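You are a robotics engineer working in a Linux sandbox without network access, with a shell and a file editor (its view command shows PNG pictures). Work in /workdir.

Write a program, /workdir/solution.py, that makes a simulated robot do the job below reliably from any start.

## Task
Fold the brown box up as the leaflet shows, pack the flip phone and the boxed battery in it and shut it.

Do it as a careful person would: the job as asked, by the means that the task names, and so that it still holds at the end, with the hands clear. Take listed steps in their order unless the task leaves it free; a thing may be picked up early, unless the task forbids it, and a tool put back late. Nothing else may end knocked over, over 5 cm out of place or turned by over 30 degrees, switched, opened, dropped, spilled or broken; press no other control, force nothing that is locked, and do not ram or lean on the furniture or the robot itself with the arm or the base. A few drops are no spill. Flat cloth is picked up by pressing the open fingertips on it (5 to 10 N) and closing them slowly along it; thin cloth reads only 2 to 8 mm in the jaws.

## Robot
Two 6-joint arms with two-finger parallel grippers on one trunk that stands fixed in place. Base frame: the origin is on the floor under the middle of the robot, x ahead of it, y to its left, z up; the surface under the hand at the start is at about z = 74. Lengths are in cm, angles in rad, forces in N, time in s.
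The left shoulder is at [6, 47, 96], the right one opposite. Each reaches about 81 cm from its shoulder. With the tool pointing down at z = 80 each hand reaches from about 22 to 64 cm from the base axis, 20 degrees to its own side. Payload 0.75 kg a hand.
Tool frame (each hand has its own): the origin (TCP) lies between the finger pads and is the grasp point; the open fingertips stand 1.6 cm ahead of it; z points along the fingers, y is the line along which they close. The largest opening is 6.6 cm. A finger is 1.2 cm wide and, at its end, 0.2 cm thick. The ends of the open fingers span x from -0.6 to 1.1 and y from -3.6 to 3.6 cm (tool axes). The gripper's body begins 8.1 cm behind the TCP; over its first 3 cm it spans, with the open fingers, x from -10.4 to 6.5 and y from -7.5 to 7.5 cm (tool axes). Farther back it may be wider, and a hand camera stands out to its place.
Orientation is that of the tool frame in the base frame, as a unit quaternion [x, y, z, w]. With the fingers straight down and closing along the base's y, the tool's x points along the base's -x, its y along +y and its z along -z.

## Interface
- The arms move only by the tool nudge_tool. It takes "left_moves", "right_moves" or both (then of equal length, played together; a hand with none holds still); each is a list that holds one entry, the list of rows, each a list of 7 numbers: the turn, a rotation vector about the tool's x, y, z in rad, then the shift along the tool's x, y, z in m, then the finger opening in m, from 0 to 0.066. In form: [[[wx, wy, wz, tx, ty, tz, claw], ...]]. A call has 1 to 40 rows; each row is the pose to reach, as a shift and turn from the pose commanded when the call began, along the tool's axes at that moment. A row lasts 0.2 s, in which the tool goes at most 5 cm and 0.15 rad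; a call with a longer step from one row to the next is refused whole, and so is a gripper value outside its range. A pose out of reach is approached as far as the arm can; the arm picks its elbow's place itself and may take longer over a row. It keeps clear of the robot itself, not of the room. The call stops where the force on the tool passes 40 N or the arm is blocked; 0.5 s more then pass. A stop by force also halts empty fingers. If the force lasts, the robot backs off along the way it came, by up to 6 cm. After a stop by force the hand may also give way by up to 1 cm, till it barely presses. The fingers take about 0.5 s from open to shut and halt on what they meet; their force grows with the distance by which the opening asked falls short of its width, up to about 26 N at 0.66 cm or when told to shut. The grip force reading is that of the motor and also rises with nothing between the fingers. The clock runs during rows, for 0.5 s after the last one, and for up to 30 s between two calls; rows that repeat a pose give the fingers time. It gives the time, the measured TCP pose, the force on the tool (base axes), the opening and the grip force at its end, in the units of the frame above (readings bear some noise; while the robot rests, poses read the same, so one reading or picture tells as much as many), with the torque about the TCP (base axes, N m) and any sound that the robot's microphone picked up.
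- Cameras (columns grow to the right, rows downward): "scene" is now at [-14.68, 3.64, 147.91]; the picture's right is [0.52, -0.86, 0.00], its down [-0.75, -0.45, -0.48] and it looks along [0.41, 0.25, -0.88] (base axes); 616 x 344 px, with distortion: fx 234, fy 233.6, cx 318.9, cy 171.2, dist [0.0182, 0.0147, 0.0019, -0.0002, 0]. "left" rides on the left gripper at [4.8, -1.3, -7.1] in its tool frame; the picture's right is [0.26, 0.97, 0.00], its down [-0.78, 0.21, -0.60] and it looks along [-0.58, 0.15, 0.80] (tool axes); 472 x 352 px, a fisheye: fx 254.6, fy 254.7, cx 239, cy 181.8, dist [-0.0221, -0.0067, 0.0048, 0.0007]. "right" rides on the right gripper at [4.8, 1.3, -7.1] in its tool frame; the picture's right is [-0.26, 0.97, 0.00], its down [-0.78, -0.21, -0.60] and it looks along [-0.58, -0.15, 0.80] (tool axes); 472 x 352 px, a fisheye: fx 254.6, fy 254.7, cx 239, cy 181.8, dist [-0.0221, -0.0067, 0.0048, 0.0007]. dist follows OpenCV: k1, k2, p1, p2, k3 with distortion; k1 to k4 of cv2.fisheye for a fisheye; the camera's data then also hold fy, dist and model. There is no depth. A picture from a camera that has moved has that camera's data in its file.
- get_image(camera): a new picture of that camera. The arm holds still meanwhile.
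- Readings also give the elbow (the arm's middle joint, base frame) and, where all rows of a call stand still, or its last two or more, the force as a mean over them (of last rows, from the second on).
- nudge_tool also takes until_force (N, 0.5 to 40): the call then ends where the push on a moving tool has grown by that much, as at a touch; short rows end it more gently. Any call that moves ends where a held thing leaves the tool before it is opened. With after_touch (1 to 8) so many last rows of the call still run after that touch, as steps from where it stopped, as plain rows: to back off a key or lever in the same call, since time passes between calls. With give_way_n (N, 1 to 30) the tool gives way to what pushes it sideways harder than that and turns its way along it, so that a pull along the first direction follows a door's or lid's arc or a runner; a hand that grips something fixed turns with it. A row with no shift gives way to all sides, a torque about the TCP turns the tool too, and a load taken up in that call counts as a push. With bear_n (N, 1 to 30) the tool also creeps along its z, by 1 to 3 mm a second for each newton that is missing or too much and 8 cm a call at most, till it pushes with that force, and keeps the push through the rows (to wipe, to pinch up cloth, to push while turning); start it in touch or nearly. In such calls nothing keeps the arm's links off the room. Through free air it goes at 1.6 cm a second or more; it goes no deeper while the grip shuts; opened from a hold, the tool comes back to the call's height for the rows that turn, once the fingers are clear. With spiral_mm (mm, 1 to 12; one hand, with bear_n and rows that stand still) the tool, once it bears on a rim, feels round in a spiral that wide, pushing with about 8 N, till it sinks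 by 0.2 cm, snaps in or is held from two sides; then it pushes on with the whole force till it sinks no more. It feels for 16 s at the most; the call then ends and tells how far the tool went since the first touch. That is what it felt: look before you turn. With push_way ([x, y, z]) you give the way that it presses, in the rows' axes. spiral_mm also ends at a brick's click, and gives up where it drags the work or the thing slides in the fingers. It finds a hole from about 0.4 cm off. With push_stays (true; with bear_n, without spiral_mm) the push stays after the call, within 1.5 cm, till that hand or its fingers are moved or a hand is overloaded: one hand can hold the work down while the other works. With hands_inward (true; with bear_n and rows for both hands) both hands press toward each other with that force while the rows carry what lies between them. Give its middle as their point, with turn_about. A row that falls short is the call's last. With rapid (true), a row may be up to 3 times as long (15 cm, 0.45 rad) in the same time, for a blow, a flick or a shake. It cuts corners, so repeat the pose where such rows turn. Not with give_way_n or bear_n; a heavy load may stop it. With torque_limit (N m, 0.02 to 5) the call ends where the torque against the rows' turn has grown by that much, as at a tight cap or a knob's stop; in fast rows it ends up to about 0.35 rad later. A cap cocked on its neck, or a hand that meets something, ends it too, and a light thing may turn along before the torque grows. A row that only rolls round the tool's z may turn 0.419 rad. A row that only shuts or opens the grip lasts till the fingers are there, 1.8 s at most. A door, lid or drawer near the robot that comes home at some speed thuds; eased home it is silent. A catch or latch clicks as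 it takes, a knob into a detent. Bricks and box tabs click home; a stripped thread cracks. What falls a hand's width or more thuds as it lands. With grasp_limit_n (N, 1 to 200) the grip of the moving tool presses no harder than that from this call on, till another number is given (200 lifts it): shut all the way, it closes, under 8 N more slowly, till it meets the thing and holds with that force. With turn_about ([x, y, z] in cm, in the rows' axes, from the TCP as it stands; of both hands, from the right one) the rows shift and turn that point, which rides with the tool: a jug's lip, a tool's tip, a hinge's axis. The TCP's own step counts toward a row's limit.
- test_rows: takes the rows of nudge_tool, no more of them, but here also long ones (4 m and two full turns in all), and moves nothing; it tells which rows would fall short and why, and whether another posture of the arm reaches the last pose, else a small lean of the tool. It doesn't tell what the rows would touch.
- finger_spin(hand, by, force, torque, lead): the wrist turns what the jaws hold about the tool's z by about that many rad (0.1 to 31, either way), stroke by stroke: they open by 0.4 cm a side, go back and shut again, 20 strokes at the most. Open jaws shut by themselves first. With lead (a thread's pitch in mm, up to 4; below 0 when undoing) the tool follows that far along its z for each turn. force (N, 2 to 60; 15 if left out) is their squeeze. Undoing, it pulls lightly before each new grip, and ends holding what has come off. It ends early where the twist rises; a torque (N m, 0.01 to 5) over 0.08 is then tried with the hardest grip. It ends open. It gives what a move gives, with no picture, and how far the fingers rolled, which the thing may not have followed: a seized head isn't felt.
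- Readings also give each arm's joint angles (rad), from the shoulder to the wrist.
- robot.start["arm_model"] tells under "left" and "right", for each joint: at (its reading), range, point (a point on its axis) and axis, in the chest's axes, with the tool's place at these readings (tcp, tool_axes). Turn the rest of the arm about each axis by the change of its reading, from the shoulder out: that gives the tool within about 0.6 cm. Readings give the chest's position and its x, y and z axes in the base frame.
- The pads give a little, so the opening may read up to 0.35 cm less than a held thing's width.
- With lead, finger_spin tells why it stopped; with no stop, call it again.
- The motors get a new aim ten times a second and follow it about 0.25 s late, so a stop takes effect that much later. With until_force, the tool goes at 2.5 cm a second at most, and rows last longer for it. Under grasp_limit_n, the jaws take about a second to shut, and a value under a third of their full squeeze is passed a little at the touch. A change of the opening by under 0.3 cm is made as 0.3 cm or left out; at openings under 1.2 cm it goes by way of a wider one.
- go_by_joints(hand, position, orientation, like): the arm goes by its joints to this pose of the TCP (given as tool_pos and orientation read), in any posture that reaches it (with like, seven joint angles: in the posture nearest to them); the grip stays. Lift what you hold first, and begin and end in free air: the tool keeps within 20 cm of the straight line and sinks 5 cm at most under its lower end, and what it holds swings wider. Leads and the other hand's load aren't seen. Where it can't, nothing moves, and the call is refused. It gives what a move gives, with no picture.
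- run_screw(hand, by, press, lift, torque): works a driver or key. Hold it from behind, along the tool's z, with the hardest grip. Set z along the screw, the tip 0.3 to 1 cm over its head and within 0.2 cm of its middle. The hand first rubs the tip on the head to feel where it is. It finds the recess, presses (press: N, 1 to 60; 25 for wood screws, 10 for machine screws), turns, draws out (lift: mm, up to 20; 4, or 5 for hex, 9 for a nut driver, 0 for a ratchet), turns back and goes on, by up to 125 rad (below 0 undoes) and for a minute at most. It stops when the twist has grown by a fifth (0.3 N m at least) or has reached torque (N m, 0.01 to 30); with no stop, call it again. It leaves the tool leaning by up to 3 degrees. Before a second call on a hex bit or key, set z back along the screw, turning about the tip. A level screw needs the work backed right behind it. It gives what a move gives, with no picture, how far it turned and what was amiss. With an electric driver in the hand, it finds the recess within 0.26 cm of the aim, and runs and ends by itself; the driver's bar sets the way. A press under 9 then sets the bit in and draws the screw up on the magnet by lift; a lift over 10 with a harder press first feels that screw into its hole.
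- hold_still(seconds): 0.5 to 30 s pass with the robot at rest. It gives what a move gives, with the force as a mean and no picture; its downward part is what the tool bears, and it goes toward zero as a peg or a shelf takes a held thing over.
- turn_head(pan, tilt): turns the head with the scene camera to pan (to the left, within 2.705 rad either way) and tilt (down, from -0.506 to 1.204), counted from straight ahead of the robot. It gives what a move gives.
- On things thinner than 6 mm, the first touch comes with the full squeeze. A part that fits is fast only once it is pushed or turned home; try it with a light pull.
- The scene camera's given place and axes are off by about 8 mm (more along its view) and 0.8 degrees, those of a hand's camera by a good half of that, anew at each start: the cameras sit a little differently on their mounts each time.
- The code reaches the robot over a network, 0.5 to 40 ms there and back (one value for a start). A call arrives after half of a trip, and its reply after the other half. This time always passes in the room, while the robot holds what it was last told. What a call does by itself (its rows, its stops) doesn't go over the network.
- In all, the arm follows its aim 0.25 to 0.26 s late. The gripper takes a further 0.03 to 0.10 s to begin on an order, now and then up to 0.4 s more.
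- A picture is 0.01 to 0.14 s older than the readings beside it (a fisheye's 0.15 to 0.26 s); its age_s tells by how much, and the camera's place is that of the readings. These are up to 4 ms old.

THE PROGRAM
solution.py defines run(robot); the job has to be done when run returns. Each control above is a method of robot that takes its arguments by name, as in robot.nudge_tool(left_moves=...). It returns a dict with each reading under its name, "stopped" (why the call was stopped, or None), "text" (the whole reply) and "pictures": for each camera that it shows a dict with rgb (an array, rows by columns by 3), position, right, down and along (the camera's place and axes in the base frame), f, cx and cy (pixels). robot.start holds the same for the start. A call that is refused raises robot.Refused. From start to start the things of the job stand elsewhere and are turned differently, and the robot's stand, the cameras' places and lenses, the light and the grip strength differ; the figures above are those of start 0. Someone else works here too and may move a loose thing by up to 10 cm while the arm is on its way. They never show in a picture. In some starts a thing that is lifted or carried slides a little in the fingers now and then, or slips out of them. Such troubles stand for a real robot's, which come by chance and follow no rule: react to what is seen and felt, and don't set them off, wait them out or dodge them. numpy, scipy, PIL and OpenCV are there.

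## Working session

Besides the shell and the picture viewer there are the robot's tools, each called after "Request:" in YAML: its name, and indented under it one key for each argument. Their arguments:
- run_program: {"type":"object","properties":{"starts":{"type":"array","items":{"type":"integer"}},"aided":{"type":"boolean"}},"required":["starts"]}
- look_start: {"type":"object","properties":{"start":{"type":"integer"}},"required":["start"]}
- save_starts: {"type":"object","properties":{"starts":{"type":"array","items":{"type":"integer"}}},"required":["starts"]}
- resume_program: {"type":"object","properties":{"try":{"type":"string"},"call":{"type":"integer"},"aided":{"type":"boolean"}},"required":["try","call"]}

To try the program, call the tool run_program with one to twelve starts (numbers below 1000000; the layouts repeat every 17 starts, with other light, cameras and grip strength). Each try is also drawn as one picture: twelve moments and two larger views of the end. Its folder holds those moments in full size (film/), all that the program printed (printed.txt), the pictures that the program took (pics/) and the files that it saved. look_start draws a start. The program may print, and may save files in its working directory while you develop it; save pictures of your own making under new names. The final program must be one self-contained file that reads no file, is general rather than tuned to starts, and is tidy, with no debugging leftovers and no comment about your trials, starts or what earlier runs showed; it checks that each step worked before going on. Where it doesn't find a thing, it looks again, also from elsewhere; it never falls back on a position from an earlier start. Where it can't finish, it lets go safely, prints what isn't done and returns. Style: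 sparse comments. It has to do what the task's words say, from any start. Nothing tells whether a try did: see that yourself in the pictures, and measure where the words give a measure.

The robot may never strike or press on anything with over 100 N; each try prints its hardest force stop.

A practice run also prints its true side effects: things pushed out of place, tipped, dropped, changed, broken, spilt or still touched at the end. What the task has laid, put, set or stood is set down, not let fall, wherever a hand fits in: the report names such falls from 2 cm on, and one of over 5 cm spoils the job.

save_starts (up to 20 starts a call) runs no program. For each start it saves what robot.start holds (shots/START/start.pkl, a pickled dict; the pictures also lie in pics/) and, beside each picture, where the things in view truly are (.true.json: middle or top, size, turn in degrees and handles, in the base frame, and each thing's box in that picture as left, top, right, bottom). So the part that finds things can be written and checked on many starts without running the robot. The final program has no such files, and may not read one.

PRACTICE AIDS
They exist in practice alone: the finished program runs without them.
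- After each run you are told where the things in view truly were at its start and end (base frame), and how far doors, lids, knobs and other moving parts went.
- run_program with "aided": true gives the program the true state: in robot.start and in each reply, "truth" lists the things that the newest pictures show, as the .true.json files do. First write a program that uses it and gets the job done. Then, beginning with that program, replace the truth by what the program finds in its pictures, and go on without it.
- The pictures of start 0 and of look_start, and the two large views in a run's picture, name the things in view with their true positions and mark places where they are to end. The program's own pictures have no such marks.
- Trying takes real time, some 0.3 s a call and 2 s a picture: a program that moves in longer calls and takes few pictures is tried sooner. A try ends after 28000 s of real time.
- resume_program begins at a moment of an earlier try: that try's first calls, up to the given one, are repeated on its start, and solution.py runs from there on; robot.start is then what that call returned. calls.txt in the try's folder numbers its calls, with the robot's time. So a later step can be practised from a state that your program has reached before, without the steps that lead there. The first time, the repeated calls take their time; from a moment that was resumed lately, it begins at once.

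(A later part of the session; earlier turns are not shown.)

```bash
cd /workdir && sed -n 335,615p src/d_job.py
```

```text
            gaps = [(f, max(span(f), narrow)) for f in np.linspace(0, lean, 9)[1:]]
            hand.path([jaws(s, CARD, f, g, 0.6, 15) for f, g in gaps]
                      + [jaws(s, CARD, lean, g, 0.5, 15) for g in np.arange(gaps[-1][1] - 0.5, narrow, -0.5)])
            gaps = [on_face(fold) for fold in np.linspace(min(goal, 120), goal, 4)]
            hand.path([jaws(s, CARD, f, g, 0.35, 15) for f, g in gaps], hold=2, grasp_limit_n=200)
            lean = gaps[-1][0]
            self.rig.wait(dwell)
        s, gap = felt()
        hand.path([jaws(s, CARD, lean, g, down=8) for g in np.linspace(gap, OPEN, int((OPEN - gap) / 0.5) + 2)]
                  + [jaws(s, CARD, lean / 2, OPEN, down=8), jaws(s, CARD + 0.5, 5, OPEN), jaws(s, 6.5, 0, OPEN)],
                  touch=True, hold=2)
        self.look(hand)

    def fold(self, name, station, goal, enough, dwell):
        """Creases keep about 0.6 of a bend, so each is bent well past its place, and farther if it springs back."""
        tries = 0
        for count in range(14):
            angle = self.angle(name)
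            if angle > enough - 1.5 * tries:
                return
            tries += angle > 0.8 * enough
            self.move_box(station, 3 if count else 2)
            self.bend(self.left, name, goal + min(tries * max(enough - angle, 2), 10), dwell, count)
        raise Trouble(f'the {name} does not stay up')

    def fold_sides(self):
        x, y, angle = self.pose()
        nearest = 31.5 + 10 * max(sin(angle), 0) ** 2
        self.fold('left side', (max(nearest, min(x, 38)), np.clip(y, 12, 17), angle), 148, 86.5, 12)
        self.fold('right side', SIDES_STATION, 150, 86.5, 12)

    def fold_lid_flaps(self):
        self.fold('right lid wing', WINGS_STATION, 160, 90, 6)
        self.fold('left lid wing', WINGS_STATION, 160, 90, 6)
        self.fold('lid flap', WINGS_STATION, 108, 52, 3)

    # ---- ears

    def ear_is_in(self, name):
        return name in self.creased and self.angle(name) > 82

    def fold_ear(self, hand, end, side, pitch):
        """Sweep an ear in with the outer finger, then clamp it toward its side with both."""
        wall = 'left side' if side > 0 else 'right side'
        name = wall[:-4] + ('front ear' if end < 0 else 'back ear')
        sense = self.upright(hand, self.at(0, 0), side * self.V)[0]

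        def finger(place, z, gap, which):
            v = 9.15 + place[1] + min(z, 2.2) * cos(self.angle(wall))
            R = turn(end * self.V, pitch) @ frame(-UP, sense * side * self.V)
            return aim(self.at(end * (5.38 + place[0]), side * v, z), R, gap, tip=fingertip(which * sense, gap))

        def arc(fold, reach, thick=0.0):
            off = CARD / 2 + 0.5 * abs(sin(fold)) + thick * max(cos(fold), 0)
            return reach * polar(-fold) + off * polar(90 - fold)

        def spread(fold):
            return np.clip(1.3 - arc(fold, reach, 0.9)[1], 0.5, OPEN)

        def clamp(fold, slack):
            return finger(arc(fold, reach), 2.1, slack - arc(fold, reach)[1], -1)

        for _ in range(5):
            if self.ear_is_in(name):
                return
            if self.angle(name) < 40:
                reach, z = (4.0, 1.3) if end < 0 else (3.2, 1.6)
                self.expect(name, self.angle(name), 5)
                self.approach(hand, lambda: finger(arc(self.angle(name), reach) + (0, 1.2), 6.5, 4.5, 1))
                angle = self.angle(name)
                hand.path([finger(arc(angle, reach) + (0, 1.2), 5.5, 4.5, 1)])
                hand.settle()
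                hand.path([finger(arc(angle, reach) + (0, 1.2), z, 4.5, 1)], step=1.5)
                self.expect(name, 52, 16)
                folds = np.r_[np.linspace(angle, 40, 7), np.linspace(40, 105, 7)]
                # the finger rises on its way, so that the ear does not drag on the base or catch in the slot
                hand.path([finger(arc(f, reach), z + 0.5 * ramp(f, 20, 90), 4.5, 1) for f in folds], touch=True, hold=1)
                hand.path([finger(arc(f, reach), z + 0.5, 4.5, 1) for f in (80, 60, 35)]
                          + [finger(arc(30, reach), 6.5, 4.5, 1)], touch=True, hold=2)
            else:
                reach = 3.5 if end < 0 else 3.2
                if norm(finger(arc(30, reach), 6.5, 4.5, 1).p - hand.p) > 5:
                    self.approach(hand, lambda: finger(arc(30, reach), 6.5, 4.5, 1))
                angle = self.angle(name) - 20
                self.travel(hand, finger(arc(angle, reach, 0.9), 6.5, 0.5, -1))
                hand.path([finger(arc(angle, reach, 0.9), 1.7, 0.5, -1)], step=1.5)
                self.expect(name, 84, 11)
                hand.path([finger(arc(f, reach, 0.9), z, spread(f), -1)
                           for f, z in np.linspace((angle, 1.7), (100, 2.1), 6)], touch=True)
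                hand.path([clamp(f, CARD / 2 + max(0, (125 - f) / 15)) for f in np.linspace(100, 155, 9)[1:]],
                          touch=True, hold=2, grasp_limit_n=15)
                self.rig.wait(4)
                self.creased.add(name)
                hand.path([clamp(f, 1) for f in np.linspace(155, 100, 5)[1:]]
                          + [finger(arc(75, reach), z, spread(100), -1) for z in (3, 6.5)], touch=True, hold=2)
            self.disturb(0.2, wall)
            self.look(hand)
        raise Trouble(f'the {name} does not stay in')

    def fold_ears(self):
        for end, worker, holder, spot, pitches in ((-1, self.right, self.left, (9, -1.5, -1, 48), (18, 20)),
                                                   (1, self.left, self.right, (-8.5, 0, 1, 50), (12, 16))):
            which = ' front ear' if end < 0 else ' back ear'
            if self.ear_is_in('left' + which) and self.ear_is_in('right' + which):
                continue
            self.move_box(HEM_STATION)
            self.hold_down(holder, *spot, OPEN)
            for side, pitch in zip((1, -1), pitches):
                self.fold_ear(worker, end, side, pitch)
            self.let_go(holder)
            self.park(worker)

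    # ---- front wall and hem

    def inner_finger(self):
        return np.sign(slanted(self.U, 45, 90)[:, 1] @ self.U)

    def lower_finger(self, place, elevation, gap=OPEN):
        return aim(self.at(place[0], 0, place[1]), slanted(self.U, elevation, 90), gap,
                   tip=fingertip(-self.inner_finger(), gap))

    def upper_finger(self, place, lean, gap, push=(0, 0)):
        return aim(self.at(place[0], 0, place[1]), slanted(self.U, 90 - lean, 90), gap,
                   self.U * push[0] - UP * push[1], fingertip(self.inner_finger(), gap))

    def over_hem(self, gap, lean, z, down):
        """The jaws astride the front wall, with the inner finger's tip so high."""
        return self.upper_finger((-5.7 + gap * cos(lean), z), lean, gap, (0, down))

    def face_front_wall(self):
        """The left hand holds the base and the right one waits before the front wall."""
        self.move_box(HEM_STATION, 2)
        for count in range(6):
            if self.angle('front wall', 'wall top', 'inner wall') < 10.5:
                self.park(self.left)
                self.bend(self.right, 'inner wall', 0, 0, count)
                self.move_box(HEM_STATION, 2)
        self.travel(self.right, self.lower_finger((-16.5, 6.5), 50))
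        self.hold_down(self.left, 2.2, 0, -1, 48, 2, 18)
        self.approach(self.right, lambda: self.lower_finger((-16.5, 6.5), 50))

    def raise_front_wall(self):
        """Slide a finger under the inner wall's edge and lift."""
        hand, lower = self.right, self.lower_finger
        hand.path([lower((-16, 1.3), 33)])
        hand.settle()
        hand.path([lower((-15.7, 0.15), 33), lower((-14.3, 0.15), 33)], step=0.5, touch=True)
        self.expect('front wall', 40, 15)
        self.expect('wall top', 9, 2.5)
        hand.path([lower((-13.7, 0.8), 33), lower((-13, 2), 33), lower((-12.3, 3.2), 35)]
                  + [lower(inner_wall_point(front, 22, 2), 40, 4) for front in (35, 50, 65, 80)],
                  step=0.6, touch=True, hold=2)
        self.rig.wait(4)
        hand.path([lower(inner_wall_point(front, 15, 2), 42, 4) for front in (65, 45, 25)] + [lower((-15, 5), 45)],
                  touch=True, hold=2)
        self.disturb(0.3, 'inner wall')
        self.look(hand)
        if self.angle('front wall') < 28:
            raise Trouble('the front wall did not come up')

    def roll_hem(self):
        """The upper finger rolls the inner wall over while the lower one backs the front wall."""
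        hand, finger = self.right, self.upper_finger
        upright, curl = self.angle('front wall'), min(self.angle('wall top', 'inner wall'), 100)
        point = inner_wall_point(upright, curl)
        hand.path([finger(point + (-2.5, curl / 60 - 0.6), 48, 4), finger(point + (0, curl / 150 - 0.4), 48, 4)],
                  touch=True)
        for panel, angle in ('front wall', 65), ('wall top', 50), ('inner wall', 45):
            self.expect(panel, angle, 15)
        for front, fold, gap, push in ((68, 22, 4, (2, 0)), (78, 32, 5, (3, 1)), (84, 45, 6, (3, 2.5)),
                                       (86, 60, 6.2, (2.5, 3.5))):
            point = inner_wall_point(max(front, upright), max(fold, curl))
            hand.path([finger(point, 48, gap, push)], step=0.7, touch=True)
        point = inner_wall_point(88, 100)
        hand.path([finger(inner_wall_point(86, max(80, curl)), 38, 5.6, (1.5, 5)),
                   finger(point, 27, (point[0] + 5.9) / cos(27), (0, 6))], step=0.6, touch=True, grasp_limit_n=200)
        self.left.shift(UP * 0.4, self.U * 3 + UP * 3.5, self.U * 10 + UP * 8)
        hand.path([self.over_hem(3.6, 14, 3.7, 7), self.over_hem(3.3, 3, 3.0, 8)], step=0.4, hold=1)
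        for down in 8, 13, 18:
            hand.path([self.over_hem(3, -2, 2.1, down)], step=0.4, hold=2)
            if self.local(hand.at(hand.tip))[2] < 2.7:
                return
        raise Trouble('the inner wall does not go down')

    def seat_hem(self):
        """Clamp the hem and rock it, so that the tabs find their slots."""
        hand = self.right
        for gap, z, down in (2.7, 1.6, 3), (2.2, 1.3, 0), (1.6, 1.2, 0):
            hand.path([self.over_hem(gap, -2, z, down)], step=0.4, hold=2, touch=True)
        for lean, z, down in (-2, 1.2, 0), (-2, 0.8, 20), *((-12, 0.8, 20), (0, 0.8, 20)) * 4:
            hand.path([self.over_hem(0.92, lean, z, down)._replace(gap=0)], step=0.6, hold=2, touch=True)
            if self.rig.clicks >= 2 or hand.width() < 0.45:
                break
        hand.path([self.over_hem(0.92, -2, 1, 0)._replace(gap=0)], step=0.6, hold=1, touch=True)
        hand.path([self.over_hem(2.5, -2, 1.2, 0)], step=0.6, hold=2, touch=True)
        hand.shift(UP * 5.5, hold=2)
        self.disturb(0.8)
        if self.rig.clicks >= 2:
            self.expect_hem(81)
            self.look(hand)
        else:
            self.look(hand, guesses=((('front wall', 87, 2.5), ('wall top', 76, 2.5), ('inner wall', 100, 2.5)),
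                                     (('front wall', 55, 10), ('wall top', 52, 5), ('inner wall', 45, 15))))

    def expect_hem(self, top):
        for panel in 'front wall', 'left side', 'right side', 'left front ear', 'right front ear':
            self.expect(panel, 90, 1)
        self.expect('wall top', top, 2)
        self.expect('inner wall', 179 - top, 2)

    def press_hem(self):
        hand = self.right

        def tips(z, down=0):
            return aim(self.at(-4.9, 0, 4.43 + z), slanted(self.U, 90), OPEN, -UP * down, TIP)

        self.approach(hand, lambda: tips(2.5))
        hand.path([tips(1)])
        hand.settle()
        hand.path([tips(0), tips(0, 15), tips(0, 27)], step=0.5, hold=2)
        hand.path([tips(0.5), tips(2.5)], touch=True, hold=2)
        self.expect_hem(90)
        self.disturb(0.3)
        self.look(hand)

    def fold_front(self):
        for _ in range(3):
            if self.rig.clicks >= 2:
                break
            if self.angle('front wall') > 78 and self.angle('wall top', 'inner wall') > 150:
                self.approach(self.right, lambda: self.over_hem(2.7, -2, 6.5, 0))
            else:
                self.face_front_wall()
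                if self.angle('front wall') < 28:
                    self.raise_front_wall()
                self.roll_hem()
            self.seat_hem()
        if self.rig.clicks < 2:
            raise Trouble('the tabs did not click home')
        self.press_hem()
        self.park(self.right)

    # ---- phone and battery

    def hand_for(self, thing):
        return getattr(self, thing.hand)

    def lookouts(self, hand):
        """Pictures from one place after another."""
        yield self.view()
        self.park(self.right, self.left)
        yield self.view()
        for hand in hand, self.right if hand is self.left else self.left:
            home = PARK[hand.side]
            for x, y in (0, 0), (12, 0), (4, np.sign(10 - home.p[1]) * 20):
                self.travel(hand, home._replace(p=home.p + (x, y, 0)))
                yield self.view(hand)
            self.park(hand)

    def find(self, thing):
        self.places.pop(thing, None)
        for view in self.lookouts(self.hand_for(thing)):
            place, score = locate_finely(self.tracker, view, thing, (41, 15), (48, 90), TABLE)
            if score > (0.45 if view.hand else 0.33):
                self.places[thing] = place = place._replace(p=np.r_[place.p[:2], self.floor(place.p)])
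                return place
        raise Trouble(f'the {thing.name} is not in sight')

    def floor(self, point):
        u, v, _ = self.local(point)
        return TABLE + CARD * (self.tracker.blank.panel_at(u, v) >= 0)

    def grip_axes(self, hand, source, target):
        """Tool axes for taking a thing, and its turn on the way to the target; None if no grip suits."""
        options = []
        for flip in 0, 180:
            spin = wrap(target.heading + flip - source.heading)
            for sense in (1, -1) * int(abs(spin) < 150):
                for lean in 0, 12, -12, 24, -24:
                    R = frame(-UP, sense * heading(source.heading + 90)) @ turn((0, 1, 0), lean)
                    way = [aim(source.p + (target.p - source.p) * f, turn(UP, spin * f) @ R, tip=TIP)
```

```bash
cd /workdir && for s in 0 6 9 7 13 14; do echo "== $s"; grep -E "TROUBLE|FAILED|MARK|^!|END" runs/045_start$s/out.txt | cut -c1-150; done; cat dev/seg.sh
```

```text
== 0
MARK survey.0 0 t=0
MARK clear_table.0 42 t=52
MARK fold_sides.0 62 t=76
MARK fold_ls.0 62 t=76
MARK move_box.0 62 t=76
MARK move_box.1 73 t=91
MARK move_box.2 80 t=103
MARK move_box.3 91 t=132
MARK fold_rs.0 113 t=172
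MARK move_box.4 113 t=172
MARK move_box.5 136 t=202
MARK move_box.6 145 t=216
MARK move_box.7 167 t=245
MARK move_box.8 176 t=260
MARK move_box.9 199 t=302
TROUBLE #208 a pose was out of reach ['where:1808', 'fold_sides:1192', 'where:1808', 'fold:1185', 'bend:1167', 'path:195']
MARK fold_sides.1 216 t=321
MARK fold_ls.1 216 t=321
MARK fold_rs.1 216 t=321
MARK fold_ears.0 216 t=321
MARK move_box.10 216 t=321
MARK fold_ear.0 236 t=351
MARK fold_ear.1 255 t=377
MARK move_box.11 277 t=408
MARK fold_ear.2 284 t=416
MARK fold_ear.3 304 t=443
TROUBLE #348 the right back ear does not stay in ['where:1808', 'fold_ears:1271', 'where:1808', 'fold_ear:1260']
MARK fold_ears.1 360 t=526
MARK move_box.12 360 t=526
MARK fold_ear.4 367 t=534
MARK fold_ear.5 367 t=534
LOOK58 #379 fold_ears:1271/fold_ear:1259 FAILED [0.06 0.32] dpose [-1.5  1.4  9.1] rbe=60(+19.8)
TROUBLE #390 the left hand cannot reach [50.  3. 78.] ['where:1808', 'fold_ears:1271', 'where:1808', 'fold_ear:1252', 'path:195', 'drive_:1762']
MARK fold_ears.2 403 t=589
MARK move_box.13 403 t=589
MARK fold_ear.6 423 t=614
MARK fold_ear.7 423 t=614
LOOK69 #451 fold_ears:1271/fold_ear:1259 FAILED [0.52 0.98] dpose [0.1 0.2 1.2] rbe=60(+5.6)
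TROUBLE #454 stopped in row 2 (left hand): the force on the tool passed its limit at 40 N (the readings are from after the stop); the commanded pose i
MARK fold_ears.3 467 t=680
MARK move_box.14 467 t=680
MARK fold_ear.8 488 t=706
MARK fold_ear.9 488 t=706
MARK fold_front.0 504 t=729
MARK move_box.15 504 t=729
MARK move_box.16 516 t=748
MARK move_box.17 523 t=761
MARK raise_front_wall.0 535 t=775
MARK roll_hem.0 544 t=791
MARK seat_hem.0 553 t=805
TROUBLE #558 the right hand cannot reach [39. -1. 77.] ['where:1808', 'fold_front:1399', 'where:1808', 'seat_hem:1353', 'path:195', 'drive_:1762']
MARK fold_front.1 568 t=826
MARK move_box.18 568 t=826
MARK roll_hem.1 596 t=861
TROUBLE #600 stopped in row 1 (right hand): the force on the tool passed its limit at 40 N (the readings are from after the stop); the commanded pose 
MARK fold_front.2 612 t=881
MARK move_box.19 612 t=881
MARK roll_hem.2 625 t=898
MARK seat_hem.1 634 t=910
TROUBLE #639 the right hand cannot reach [39. -1. 77.] ['where:1808', 'fold_front:1399', 'where:1808', 'seat_hem:1353', 'path:195', 'drive_:1762']
END t=917 {'rs': 90, 'rfe': 92, 'rbe': 91, 'fw': 56, 'wt': 48, 'iw': 76, 'bw': -1, 'rlW': 1, 'lfe': 88, 'l': 0, 'ls': 90, 'lbe': 90, 'llW': 0, 'lf': 0
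== 6
MARK survey.0 0 t=0
MARK clear_table.0 42 t=53
MARK fold_sides.0 62 t=76
MARK fold_ls.0 62 t=76
MARK move_box.0 62 t=76
MARK move_box.1 74 t=93
MARK move_box.2 81 t=105
MARK move_box.3 100 t=130
MARK move_box.4 110 t=158
MARK fold_rs.0 122 t=188
MARK move_box.5 122 t=188
MARK move_box.6 147 t=218
MARK move_box.7 156 t=232
MARK move_box.8 181 t=264
MARK move_box.9 192 t=292
MARK fold_ears.0 218 t=336
MARK move_box.10 218 t=336
MARK fold_ear.0 236 t=365
MARK fold_ear.1 255 t=390
MARK move_box.11 275 t=421
MARK fold_ear.2 282 t=429
MARK fold_ear.3 299 t=453
MARK fold_front.0 320 t=486
MARK move_box.12 320 t=486
MARK move_box.13 331 t=504
MARK move_box.14 340 t=518
MARK raise_front_wall.0 351 t=531
MARK roll_hem.0 359 t=547
MARK seat_hem.0 368 t=560
TROUBLE #375 the right hand cannot reach [38.  0. 77.] ['where:1808', 'fold_front:1399', 'where:1808', 'seat_hem:1353', 'path:195', 'drive_:1762']
MARK fold_front.1 385 t=582
MARK press_hem.0 385 t=582
MARK fold_lid_flaps.0 395 t=598
MARK fold_rlW.0 395 t=598
MARK move_box.15 395 t=598
LOOK60 #398 1184/move_box:1084/carry_box:1063/approach:982 FAILED [0.55 0.99] dpose [0.  0.4 0.9] iw=89(+2.5)
LOOK62 #398 1184/move_box:1084/carry_box:1063/approach:982 FAILED [0.55 0.99] dpose [0.1 0.4 1. ] iw=89(+2.7)
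TROUBLE #398 the box is not where it should be ['where:1808', 'fold_lid_flaps:1195', 'where:1808', 'fold:1184', 'where:1808', 'move_box:1084']
MARK fold_lid_flaps.1 403 t=609
MARK fold_rlW.1 403 t=609
MARK move_box.16 403 t=609
LOOK65 #416 ps:1195/fold:1184/move_box:1084/carry_box:1073 FAILED [0.54 0.99] dpose [0.2 0.4 1.1] wt=90(+3.0) iw=89(+3.0)
LOOK67 #416 ps:1195/fold:1184/move_box:1084/carry_box:1073 FAILED [0.54 0.99] dpose [0.2 0.4 1.1] wt=90(+3.0) iw=89(+3.1)
TROUBLE #416 the box is not where it should be ['where:1808', 'fold_lid_flaps:1195', 'where:1808', 'fold:1184', 'where:1808', 'move_box:1084']
MARK fold_lid_flaps.2 421 t=632
MARK fold_rlW.2 421 t=632
MARK move_box.17 421 t=632
MARK move_box.18 433 t=650
MARK move_box.19 442 t=663
MARK move_box.20 451 t=678
MARK fold_llW.0 462 t=701
MARK move_box.21 462 t=701
LOOK74 #465 1184/move_box:1084/carry_box:1063/approach:982 FAILED [0.53 0.98] dpose [0.2 0.4 1.1] wt=90(+4.2)
LOOK76 #465 1184/move_box:1084/carry_box:1063/approach:982 FAILED [0.53 0.98] dpose [0.2 0.4 1.1] wt=90(+4.3)
TROUBLE #465 the box is not where it should be ['where:1808', 'fold_lid_flaps:1196', 'where:1808', 'fold:1184', 'where:1808', 'move_box:1084']
MARK fold_lid_flaps.3 470 t=711
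MARK fold_rlW.3 470 t=711
MARK fold_llW.1 470 t=711
MARK move_box.22 470 t=711
MARK move_box.23 493 t=741
MARK move_box.24 502 t=756
MARK fold_lf.0 511 t=777
MARK move_box.25 511 t=777
MARK move_box.26 522 t=794
MARK move_box.27 546 t=830
MARK move_box.28 555 t=843
MARK move_box.29 579 t=879
MARK move_box.30 588 t=892
MARK move_box.31 612 t=928
MARK move_box.32 636 t=964
MARK move_box.33 660 t=1000
MARK move_box.34 684 t=1036
MARK pack_things.0 693 t=1050
MARK move_box.35 693 t=1050
MARK pack_b.0 707 t=1072
TROUBLE #717 the jaws missed the boxed battery ['where:1808', 'pack_things:1572', 'where:1808', 'pack:1551', 'take:1494']
MARK pack_things.1 725 t=1090
MARK move_box.36 725 t=1090
MARK pack_b.1 725 t=1090
TROUBLE #799 the boxed battery does not lie well in the box ['where:1808', 'pack_things:1572', 'where:1808', 'pack:1566']
MARK pack_things.2 804 t=1160
MARK pack_b.2 804 t=1160
MARK pack_f.0 804 t=1160
MARK shut.0 833 t=1193
MARK swing_lid.0 883 t=1254
LOOK132 #891 shut:1674/swing_lid:1642 FAILED [0.86 0.35] dpose [0.3 0.2 1.2] lbe=142(-51.4) wt=95(+4.4) iw=84(+4.3) rbe=124(-35.0) llW=134(-37.4) bw=2
TROUBLE #891 the box is not where it should be ['where:1808', 'shut:1674', 'where:1808', 'swing_lid:1642', 'look:968']
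END t=1270 {'ls': 90, 'rfe': 90, 'lfe': 90, 'lbe': 142, 'rs': 90, 'wt': 95, 'fw': 89, 'iw': 84, 'rbe': 124, 'llW': 134, 'bw': 2, 'rlW': 151, 'l': 135,
== 9
MARK survey.0 0 t=0
MARK clear_table.0 42 t=54
MARK fold_sides.0 82 t=99
MARK fold_ls.0 82 t=99
MARK move_box.0 82 t=99
MARK move_box.1 92 t=113
MARK move_box.2 99 t=126
MARK move_box.3 119 t=152
MARK move_box.4 130 t=180
MARK fold_rs.0 141 t=209
MARK move_box.5 141 t=209
MARK move_box.6 164 t=238
MARK move_box.7 172 t=251
MARK move_box.8 196 t=294
MARK fold_ears.0 210 t=324
MARK move_box.9 210 t=324
MARK fold_ear.0 229 t=355
MARK fold_ear.1 248 t=380
MARK move_box.10 270 t=411
MARK fold_ear.2 277 t=419
MARK fold_ear.3 296 t=445
MARK fold_front.0 318 t=477
MARK move_box.11 318 t=477
MARK move_box.12 329 t=497
MARK move_box.13 338 t=511
MARK move_box.14 366 t=553
MARK raise_front_wall.0 377 t=566
MARK roll_hem.0 386 t=583
MARK seat_hem.0 395 t=596
MARK press_hem.0 408 t=610
MARK fold_lid_flaps.0 420 t=624
MARK fold_rlW.0 420 t=624
MARK move_box.15 420 t=624
MARK move_box.16 445 t=657
MARK move_box.17 453 t=671
TROUBLE #460 a pose was out of reach ['where:1808', 'fold_lid_flaps:1195', 'where:1808', 'fold:1185', 'bend:1167', 'path:195']
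MARK fold_lid_flaps.1 468 t=692
MARK fold_rlW.1 468 t=692
MARK move_box.18 468 t=692
TROUBLE #469 a pose was out of reach ['where:1808', 'fold_lid_flaps:1195', 'where:1808', 'fold:1184', 'where:1808', 'move_box:1084']
MARK fold_lid_flaps.2 476 t=704
MARK fold_rlW.2 476 t=704
MARK move_box.19 476 t=704
TROUBLE #499 a pose was out of reach ['where:1808', 'fold_lid_flaps:1195', 'where:1808', 'fold:1185', 'bend:1167', 'path:195']
MARK fold_lid_flaps.3 507 t=742
MARK fold_rlW.3 507 t=742
MARK move_box.20 507 t=742
TROUBLE #527 stopped in row 9 (left hand): the force on the tool passed its limit at 42 N (the readings are from after the stop); the commanded pose i
MARK fold_lid_flaps.4 535 t=774
MARK fold_rlW.4 535 t=774
MARK move_box.21 535 t=774
TROUBLE #545 a pose was out of reach ['where:1808', 'fold_lid_flaps:1195', 'where:1808', 'fold:1185', 'bend:1167', 'path:195']
MARK fold_lid_flaps.5 552 t=796
MARK fold_rlW.5 552 t=796
MARK fold_llW.0 552 t=796
MARK move_box.22 552 t=796
MARK move_box.23 577 t=827
MARK move_box.24 586 t=842
END t=858 {'rfe': 90, 'rs': 90, 'ls': 90, 'lfe': 90, 'rbe': 90, 'lbe': 90, 'fw': 89, 'wt': 93, 'iw': 86, 'bw': 0, 'rlW': 90, 'llW': 60, 'l': 0, 'lf': 
== 7
MARK survey.0 0 t=0
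MARK clear_table.0 42 t=52
MARK fold_sides.0 63 t=76
MARK fold_ls.0 63 t=76
MARK move_box.0 63 t=76
MARK move_box.1 83 t=103
MARK move_box.2 91 t=116
MARK move_box.3 100 t=130
MARK move_box.4 113 t=162
MARK fold_rs.0 127 t=191
MARK move_box.5 127 t=191
MARK move_box.6 152 t=221
MARK move_box.7 161 t=234
MARK move_box.8 184 t=264
MARK move_box.9 193 t=279
MARK move_box.10 204 t=307
MARK fold_ears.0 218 t=336
MARK move_box.11 218 t=336
MARK fold_ear.0 236 t=366
MARK fold_ear.1 255 t=392
MARK move_box.12 277 t=423
MARK fold_ear.2 284 t=431
MARK fold_ear.3 302 t=456
MARK fold_front.0 324 t=487
MARK move_box.13 324 t=487
MARK move_box.14 335 t=507
MARK move_box.15 344 t=520
MARK move_box.16 353 t=534
MARK raise_front_wall.0 364 t=547
MARK roll_hem.0 373 t=563
MARK seat_hem.0 382 t=576
MARK press_hem.0 393 t=588
MARK fold_lid_flaps.0 403 t=601
MARK fold_rlW.0 403 t=601
MARK move_box.17 403 t=601
MARK move_box.18 426 t=632
MARK move_box.19 435 t=646
MARK fold_llW.0 448 t=670
MARK move_box.20 448 t=670
MARK move_box.21 470 t=698
MARK move_box.22 479 t=712
MARK move_box.23 489 t=733
MARK fold_lf.0 500 t=755
MARK move_box.24 500 t=755
MARK move_box.25 512 t=772
MARK move_box.26 537 t=808
MARK move_box.27 546 t=822
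MARK pack_things.0 555 t=838
MARK move_box.28 555 t=838
MARK pack_b.0 570 t=859
MARK pack_f.0 598 t=888
MARK shut.0 632 t=937
MARK swing_lid.0 651 t=962
MARK tuck_flap.0 659 t=978
END t=1025 {'rfe': 90, 'rs': 90, 'wt': 94, 'iw': 85, 'fw': 89, 'rbe': 90, 'lbe': 89, 'ls': 90, 'llW': 98, 'bw': 87, 'lfe': 90, 'rlW': 91, 'l': 93, 'lf
== 13
MARK survey.0 0 t=0
MARK clear_table.0 42 t=54
MARK fold_sides.0 63 t=80
MARK fold_ls.0 63 t=80
MARK move_box.0 63 t=80
MARK move_box.1 73 t=95
MARK move_box.2 82 t=109
MARK move_box.3 93 t=138
MARK fold_rs.0 106 t=167
MARK move_box.4 106 t=167
MARK move_box.5 128 t=195
MARK move_box.6 137 t=209
MARK move_box.7 145 t=223
MARK move_box.8 169 t=254
MARK move_box.9 179 t=282
MARK fold_ears.0 190 t=310
MARK move_box.10 190 t=310
MARK fold_ear.0 209 t=341
MARK fold_ear.1 228 t=367
MARK move_box.11 250 t=400
MARK fold_ear.2 257 t=408
MARK fold_ear.3 275 t=434
MARK fold_front.0 296 t=465
MARK move_box.12 296 t=465
MARK move_box.13 308 t=486
MARK move_box.14 316 t=498
MARK raise_front_wall.0 327 t=512
MARK roll_hem.0 335 t=528
MARK seat_hem.0 344 t=541
TROUBLE #350 the right hand cannot reach [38. -1. 77.] ['where:1808', 'fold_front:1399', 'where:1808', 'seat_hem:1353', 'path:195', 'drive_:1762']
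MARK fold_front.1 360 t=562
MARK move_box.15 360 t=562
MARK roll_hem.1 370 t=578
MARK seat_hem.1 379 t=590
MARK press_hem.0 388 t=598
MARK fold_lid_flaps.0 400 t=613
MARK fold_rlW.0 400 t=613
MARK move_box.16 400 t=613
MARK move_box.17 425 t=646
MARK move_box.18 434 t=660
MARK move_box.19 448 t=684
MARK fold_llW.0 458 t=705
MARK move_box.20 458 t=705
LOOK67 #461 1184/move_box:1084/carry_box:1063/approach:982 FAILED [0.48 0.99] dpose [ 0.6 -0.1 -0. ] wt=92(+3.4)
LOOK69 #461 1184/move_box:1084/carry_box:1063/approach:982 FAILED [0.48 0.99] dpose [ 0.6 -0.1  0. ] wt=92(+3.4)
TROUBLE #461 the box is not where it should be ['where:1808', 'fold_lid_flaps:1196', 'where:1808', 'fold:1184', 'where:1808', 'move_box:1084']
MARK fold_lid_flaps.1 466 t=716
MARK fold_rlW.1 466 t=716
MARK fold_llW.1 466 t=716
MARK move_box.21 466 t=716
LOOK72 #479 ps:1196/fold:1184/move_box:1084/carry_box:1073 FAILED [0.52 0.95] dpose [ 0.6 -0.3  0.4] wt=92(+3.9)
LOOK74 #479 ps:1196/fold:1184/move_box:1084/carry_box:1073 FAILED [0.51 0.95] dpose [ 0.6 -0.3  0.4] wt=92(+3.9)
TROUBLE #479 the box is not where it should be ['where:1808', 'fold_lid_flaps:1196', 'where:1808', 'fold:1184', 'where:1808', 'move_box:1084']
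MARK fold_lid_flaps.2 484 t=739
MARK fold_rlW.2 484 t=739
MARK fold_llW.2 484 t=739
MARK move_box.22 484 t=739
MARK move_box.23 495 t=757
MARK move_box.24 506 t=781
MARK fold_lf.0 516 t=802
MARK move_box.25 516 t=802
MARK move_box.26 526 t=819
LOOK82 #529 1184/move_box:1084/carry_box:1063/approach:982 FAILED [0.51 0.96] dpose [ 0.5 -0.3  0.3] wt=91(+5.5)
LOOK84 #529 1184/move_box:1084/carry_box:1063/approach:982 FAILED [0.51 0.97] dpose [ 0.5 -0.4  0.2] wt=91(+5.7)
TROUBLE #529 the box is not where it should be ['where:1808', 'fold_lid_flaps:1197', 'where:1808', 'fold:1184', 'where:1808', 'move_box:1084']
MARK fold_lid_flaps.3 534 t=831
MARK fold_rlW.3 534 t=831
MARK fold_llW.3 534 t=831
MARK fold_lf.1 534 t=831
MARK move_box.27 534 t=831
LOOK87 #547 ps:1197/fold:1184/move_box:1084/carry_box:1073 FAILED [0.55 0.94] dpose [ 0.6 -0.3 -0.3] wt=91(+6.2)
MARK move_box.28 559 t=869
MARK move_box.29 568 t=883
LOOK93 #571 1184/move_box:1084/carry_box:1063/approach:982 FAILED [0.48 0.99] dpose [ 0.6 -0.2  0.2] wt=91(+6.5)
LOOK95 #571 1184/move_box:1084/carry_box:1063/approach:982 FAILED [0.49 0.99] dpose [ 0.6 -0.2  0.3] wt=91(+6.5)
TROUBLE #571 the box is not where it should be ['where:1808', 'fold_lid_flaps:1197', 'where:1808', 'fold:1184', 'where:1808', 'move_box:1084']
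MARK fold_lid_flaps.4 576 t=896
MARK fold_rlW.4 576 t=896
MARK fold_llW.4 576 t=896
MARK fold_lf.2 576 t=896
MARK move_box.30 576 t=896
LOOK98 #589 ps:1197/fold:1184/move_box:1084/carry_box:1073 FAILED [0.54 0.93] dpose [ 0.6 -0.3 -0.4] wt=91(+6.9)
LOOK100 #589 ps:1197/fold:1184/move_box:1084/carry_box:1073 FAILED [0.53 0.93] dpose [ 0.6 -0.3 -0.4] wt=91(+6.9)
TROUBLE #589 the box is not where it should be ['where:1808', 'fold_lid_flaps:1197', 'where:1808', 'fold:1184', 'where:1808', 'move_box:1084']
MARK fold_lid_flaps.5 594 t=920
MARK fold_rlW.5 594 t=920
MARK fold_llW.5 594 t=920
MARK fold_lf.3 594 t=920
MARK move_box.31 594 t=920
MARK pack_things.0 605 t=937
MARK move_box.32 605 t=937
MARK pack_b.0 619 t=959
MARK pack_f.0 647 t=989
MARK shut.0 674 t=1022
MARK swing_lid.0 694 t=1048
MARK tuck_flap.0 702 t=1065
END t=1112 {'ls': 90, 'lfe': 90, 'lbe': 89, 'fw': 89, 'bw': 87, 'llW': 99, 'wt': 92, 'iw': 87, 'rfe': 90, 'rs': 90, 'rbe': 89, 'l': 96, 'rlW': 99, 'lf
== 14
MARK survey.0 0 t=0
MARK clear_table.0 42 t=53
MARK fold_sides.0 79 t=107
MARK fold_ls.0 79 t=107
MARK move_box.0 79 t=107
MARK move_box.1 101 t=135
MARK move_box.2 110 t=149
MARK move_box.3 119 t=176
MARK fold_rs.0 131 t=204
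MARK move_box.4 131 t=204
MARK move_box.5 154 t=234
MARK move_box.6 161 t=247
MARK move_box.7 186 t=280
MARK fold_ears.0 200 t=309
MARK move_box.8 200 t=309
MARK fold_ear.0 217 t=338
MARK fold_ear.1 236 t=364
MARK move_box.9 258 t=397
MARK fold_ear.2 265 t=405
MARK fold_ear.3 283 t=430
MARK fold_front.0 305 t=463
MARK move_box.10 305 t=463
MARK move_box.11 317 t=483
MARK move_box.12 325 t=496
MARK move_box.13 334 t=510
MARK raise_front_wall.0 358 t=541
MARK roll_hem.0 367 t=557
MARK seat_hem.0 376 t=572
MARK press_hem.0 389 t=588
MARK fold_lid_flaps.0 401 t=602
MARK fold_rlW.0 401 t=602
MARK move_box.14 401 t=602
LOOK59 #404 1184/move_box:1084/carry_box:1063/approach:982 FAILED [0.55 1.  ] dpose [-0.1 -0.4  0.3] wt=91(+2.8) iw=88(+3.9)
MARK move_box.15 426 t=636
MARK move_box.16 435 t=651
MARK fold_llW.0 446 t=673
MARK move_box.17 446 t=673
MARK move_box.18 457 t=689
MARK move_box.19 466 t=704
MARK fold_lf.0 476 t=725
MARK move_box.20 476 t=725
MARK move_box.21 488 t=743
MARK move_box.22 512 t=778
MARK pack_things.0 519 t=791
MARK move_box.23 519 t=791
MARK pack_b.0 533 t=813
MARK pack_f.0 562 t=844
MARK shut.0 587 t=874
MARK swing_lid.0 609 t=901
MARK tuck_flap.0 617 t=918
END t=963 {'ls': 90, 'lbe': 89, 'lfe': 90, 'llW': 97, 'bw': 87, 'rfe': 90, 'rs': 90, 'rbe': 89, 'fw': 89, 'wt': 94, 'iw': 85, 'l': 96, 'rlW': 98, 'lf'
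#!/bin/bash
# seg.sh RUN FROMCALL TOCALL [width]
f=$(ls -d /workdir/runs/$1* | head -1)
awk -v a=$2 -v b=$3 '{ if (match($0,/#[0-9]+/)) n=substr($0,RSTART+1,RLENGTH-1)+0; if (n>=a && n<=b) print }' $f/out.txt | grep -v "settle:" | sed -E 's/^(#[0-9]+|LOOK[0-9]+ #[0-9]+|SIGHT[0-9]+ #[0-9]+) [^ ]*\/([a-z_]+:[0-9]+) /\1 \2 /; s/\[ +/[/g; s/ +/ /g; s/\. / /g; s/\.\]/]/g' | cut -c1-${4:-150}
```

```bash
cd /workdir && sed -n 308,336p src/d_job.py; dev/seg.sh 045_start0 199 216 220; ls runs/045_start0; grep -E "^ *(208|207)\b" runs/045_start0/calls.txt | cut -c1-600
```

```text
            return np.degrees(np.arctan2(z, x)), np.hypot(x, z)

        if norm(jaws(start()[2], 6.5, 0, OPEN).p - hand.p) > 2.5 or hand.R[:, 1] @ self.axes @ (*way, 0) * sense < 0.9:
            self.approach(hand, lambda: jaws(start()[2], 6.5, 0, OPEN))
        angle, edge, s = start()
        flat = angle < 9
        first = (-3.2, -2.4, -4)[count % 3] if flat else -1
        back = flat * (2 if pitch and count % 2 == 0 else 6)
        hand.path([jaws(s, length * sin(angle) + 1.2, first, OPEN)])
        hand.settle()
        hand.path([jaws(s, CARD, first, OPEN), jaws(s, CARD, first, OPEN, down=12)], step=0.6)
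        self.disturb(0.8 + back / 10)
        hand.path([jaws(s, CARD, first, edge - s, 0.7, 15, back)], hold=3,
                  grasp_limit_n=200 if flat else 12 if angle < 27 else 16)
        s, gap = felt()
        if angle < 27:
            lean = 32 if flat or pitch else 40
            self.expect(name, *((angle + 4, 3.5) if pitch else (angle + 16, 11)))
            leans = np.r_[np.arange(first + 1, 5, 1.0), np.linspace(6, lean, 8)]
            hand.path([jaws(s, CARD, f, span(f), 1.3, 15, back * ramp(f, 22, 8)) for f in leans], hold=6,
                      grasp_limit_n=12)
        else:
            self.expect(name, max(angle, 0.54 * goal), 11)
            if name.endswith('side'):
                self.expect(name.replace('side', 'front ear'), -18, 9)
                self.expect(name.replace('side', 'back ear'), -18, 9)
            lean, narrow = on_face(min(goal, 120))
            gaps = [(f, max(span(f), narrow)) for f in np.linspace(0, lean, 9)[1:]]
            hand.path([jaws(s, CARD, f, g, 0.6, 15) for f, g in gaps]
LOOK33 #199 bend:1174 ok [0.96 0.81] dpose [0.2 0.1 -0.1] rs=81(-0.0) rfe=-1(+0.2) rbe=-1(-0.4)
MARK move_box.9 199 t=302
#200 travel:213 l [1.6 -4.5 6 ] e [0.1 0.4 -0.5] g6.55 F [5 -10 -2] 
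LOOK34 #202 approach:982 ok [0.97 0.78] dpose [0.2 0.1 -0.1]
#203 bend:1144 l [1.6 -5 5.6] e [0.1 -0.2 0.2] g6.55 F [-5 9 1] 
#205 bend:1146 l [1.4 -4.7 0.1] e [-0.1 0.2 -0.2] g6.58 F [-1 1 17] 
#206 bend:1148 l [1.4 -4.7 0.1] e [-0.1 0.1 -0.2] g4.54 F [1 -1 9] rs=90 box[31.9 13.4 7 ]
#207 bend:1164 l [1.3 -4.6 0.1] e [-0.2 0.4 -0.2] g2.95 F [1 -6 13] rs=131 box[31.7 14.2 6 ]
 ! #208 left hand out of reach, approached as far as the arm can: row 1 (row 1: the arm can't take that pose from this posture; short by 0.0 cm and 0.052 rad)
#208 bend:1167 l [1.4 -5.3 2.5] e [0 0 0] g3.39 F [0 -1 1] rs=122
TROUBLE #208 a pose was out of reach ['where:1808', 'fold_sides:1192', 'where:1808', 'fold:1185', 'bend:1167', 'path:195']
#209 withdraw:1696 l [1.4 -5.1 2.5] e [0 0.2 -0 ] g1.89 F [0 -3 7] rs=136 box[31.7 14.5 6 ]
#210 withdraw:1697 l [1.4 -5.1 2.5] e [0 0.2 -0 ] g3.08 F [-1 -1 2] rs=122
#211 withdraw:1698 l [1.3 -1.3 9.2] e [-0.1 1.7 -1.7] g3.04 F [-0 1 -6] rs=81 box[31.7 19.7 2 ]
#212 travel:216 l [1.3 -1.3 10.7] e [-0.1 1.8 -1.8] g3.04 F [0 0 -4] 
#213 travel:225 l [5.5 27.7 20.7] e [-0.6 2 -2.2] g6.55 F [6 -2 -1] 
LOOK35 #216 recover:1723 ok [0.99 0.99 0.89] dpose [0 0 0.1]
MARK fold_sides.1 216 t=321
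MARK fold_ls.1 216 t=321
MARK fold_rs.1 216 t=321
MARK fold_ears.0 216 t=321
MARK move_box.10 216 t=321
calls.txt
film
film.png
looks.pkl
marks.pkl
out.txt
pics
printed.txt
solution.py
207 312.0 s nudge_tool
208 314.1 s nudge_tool
```

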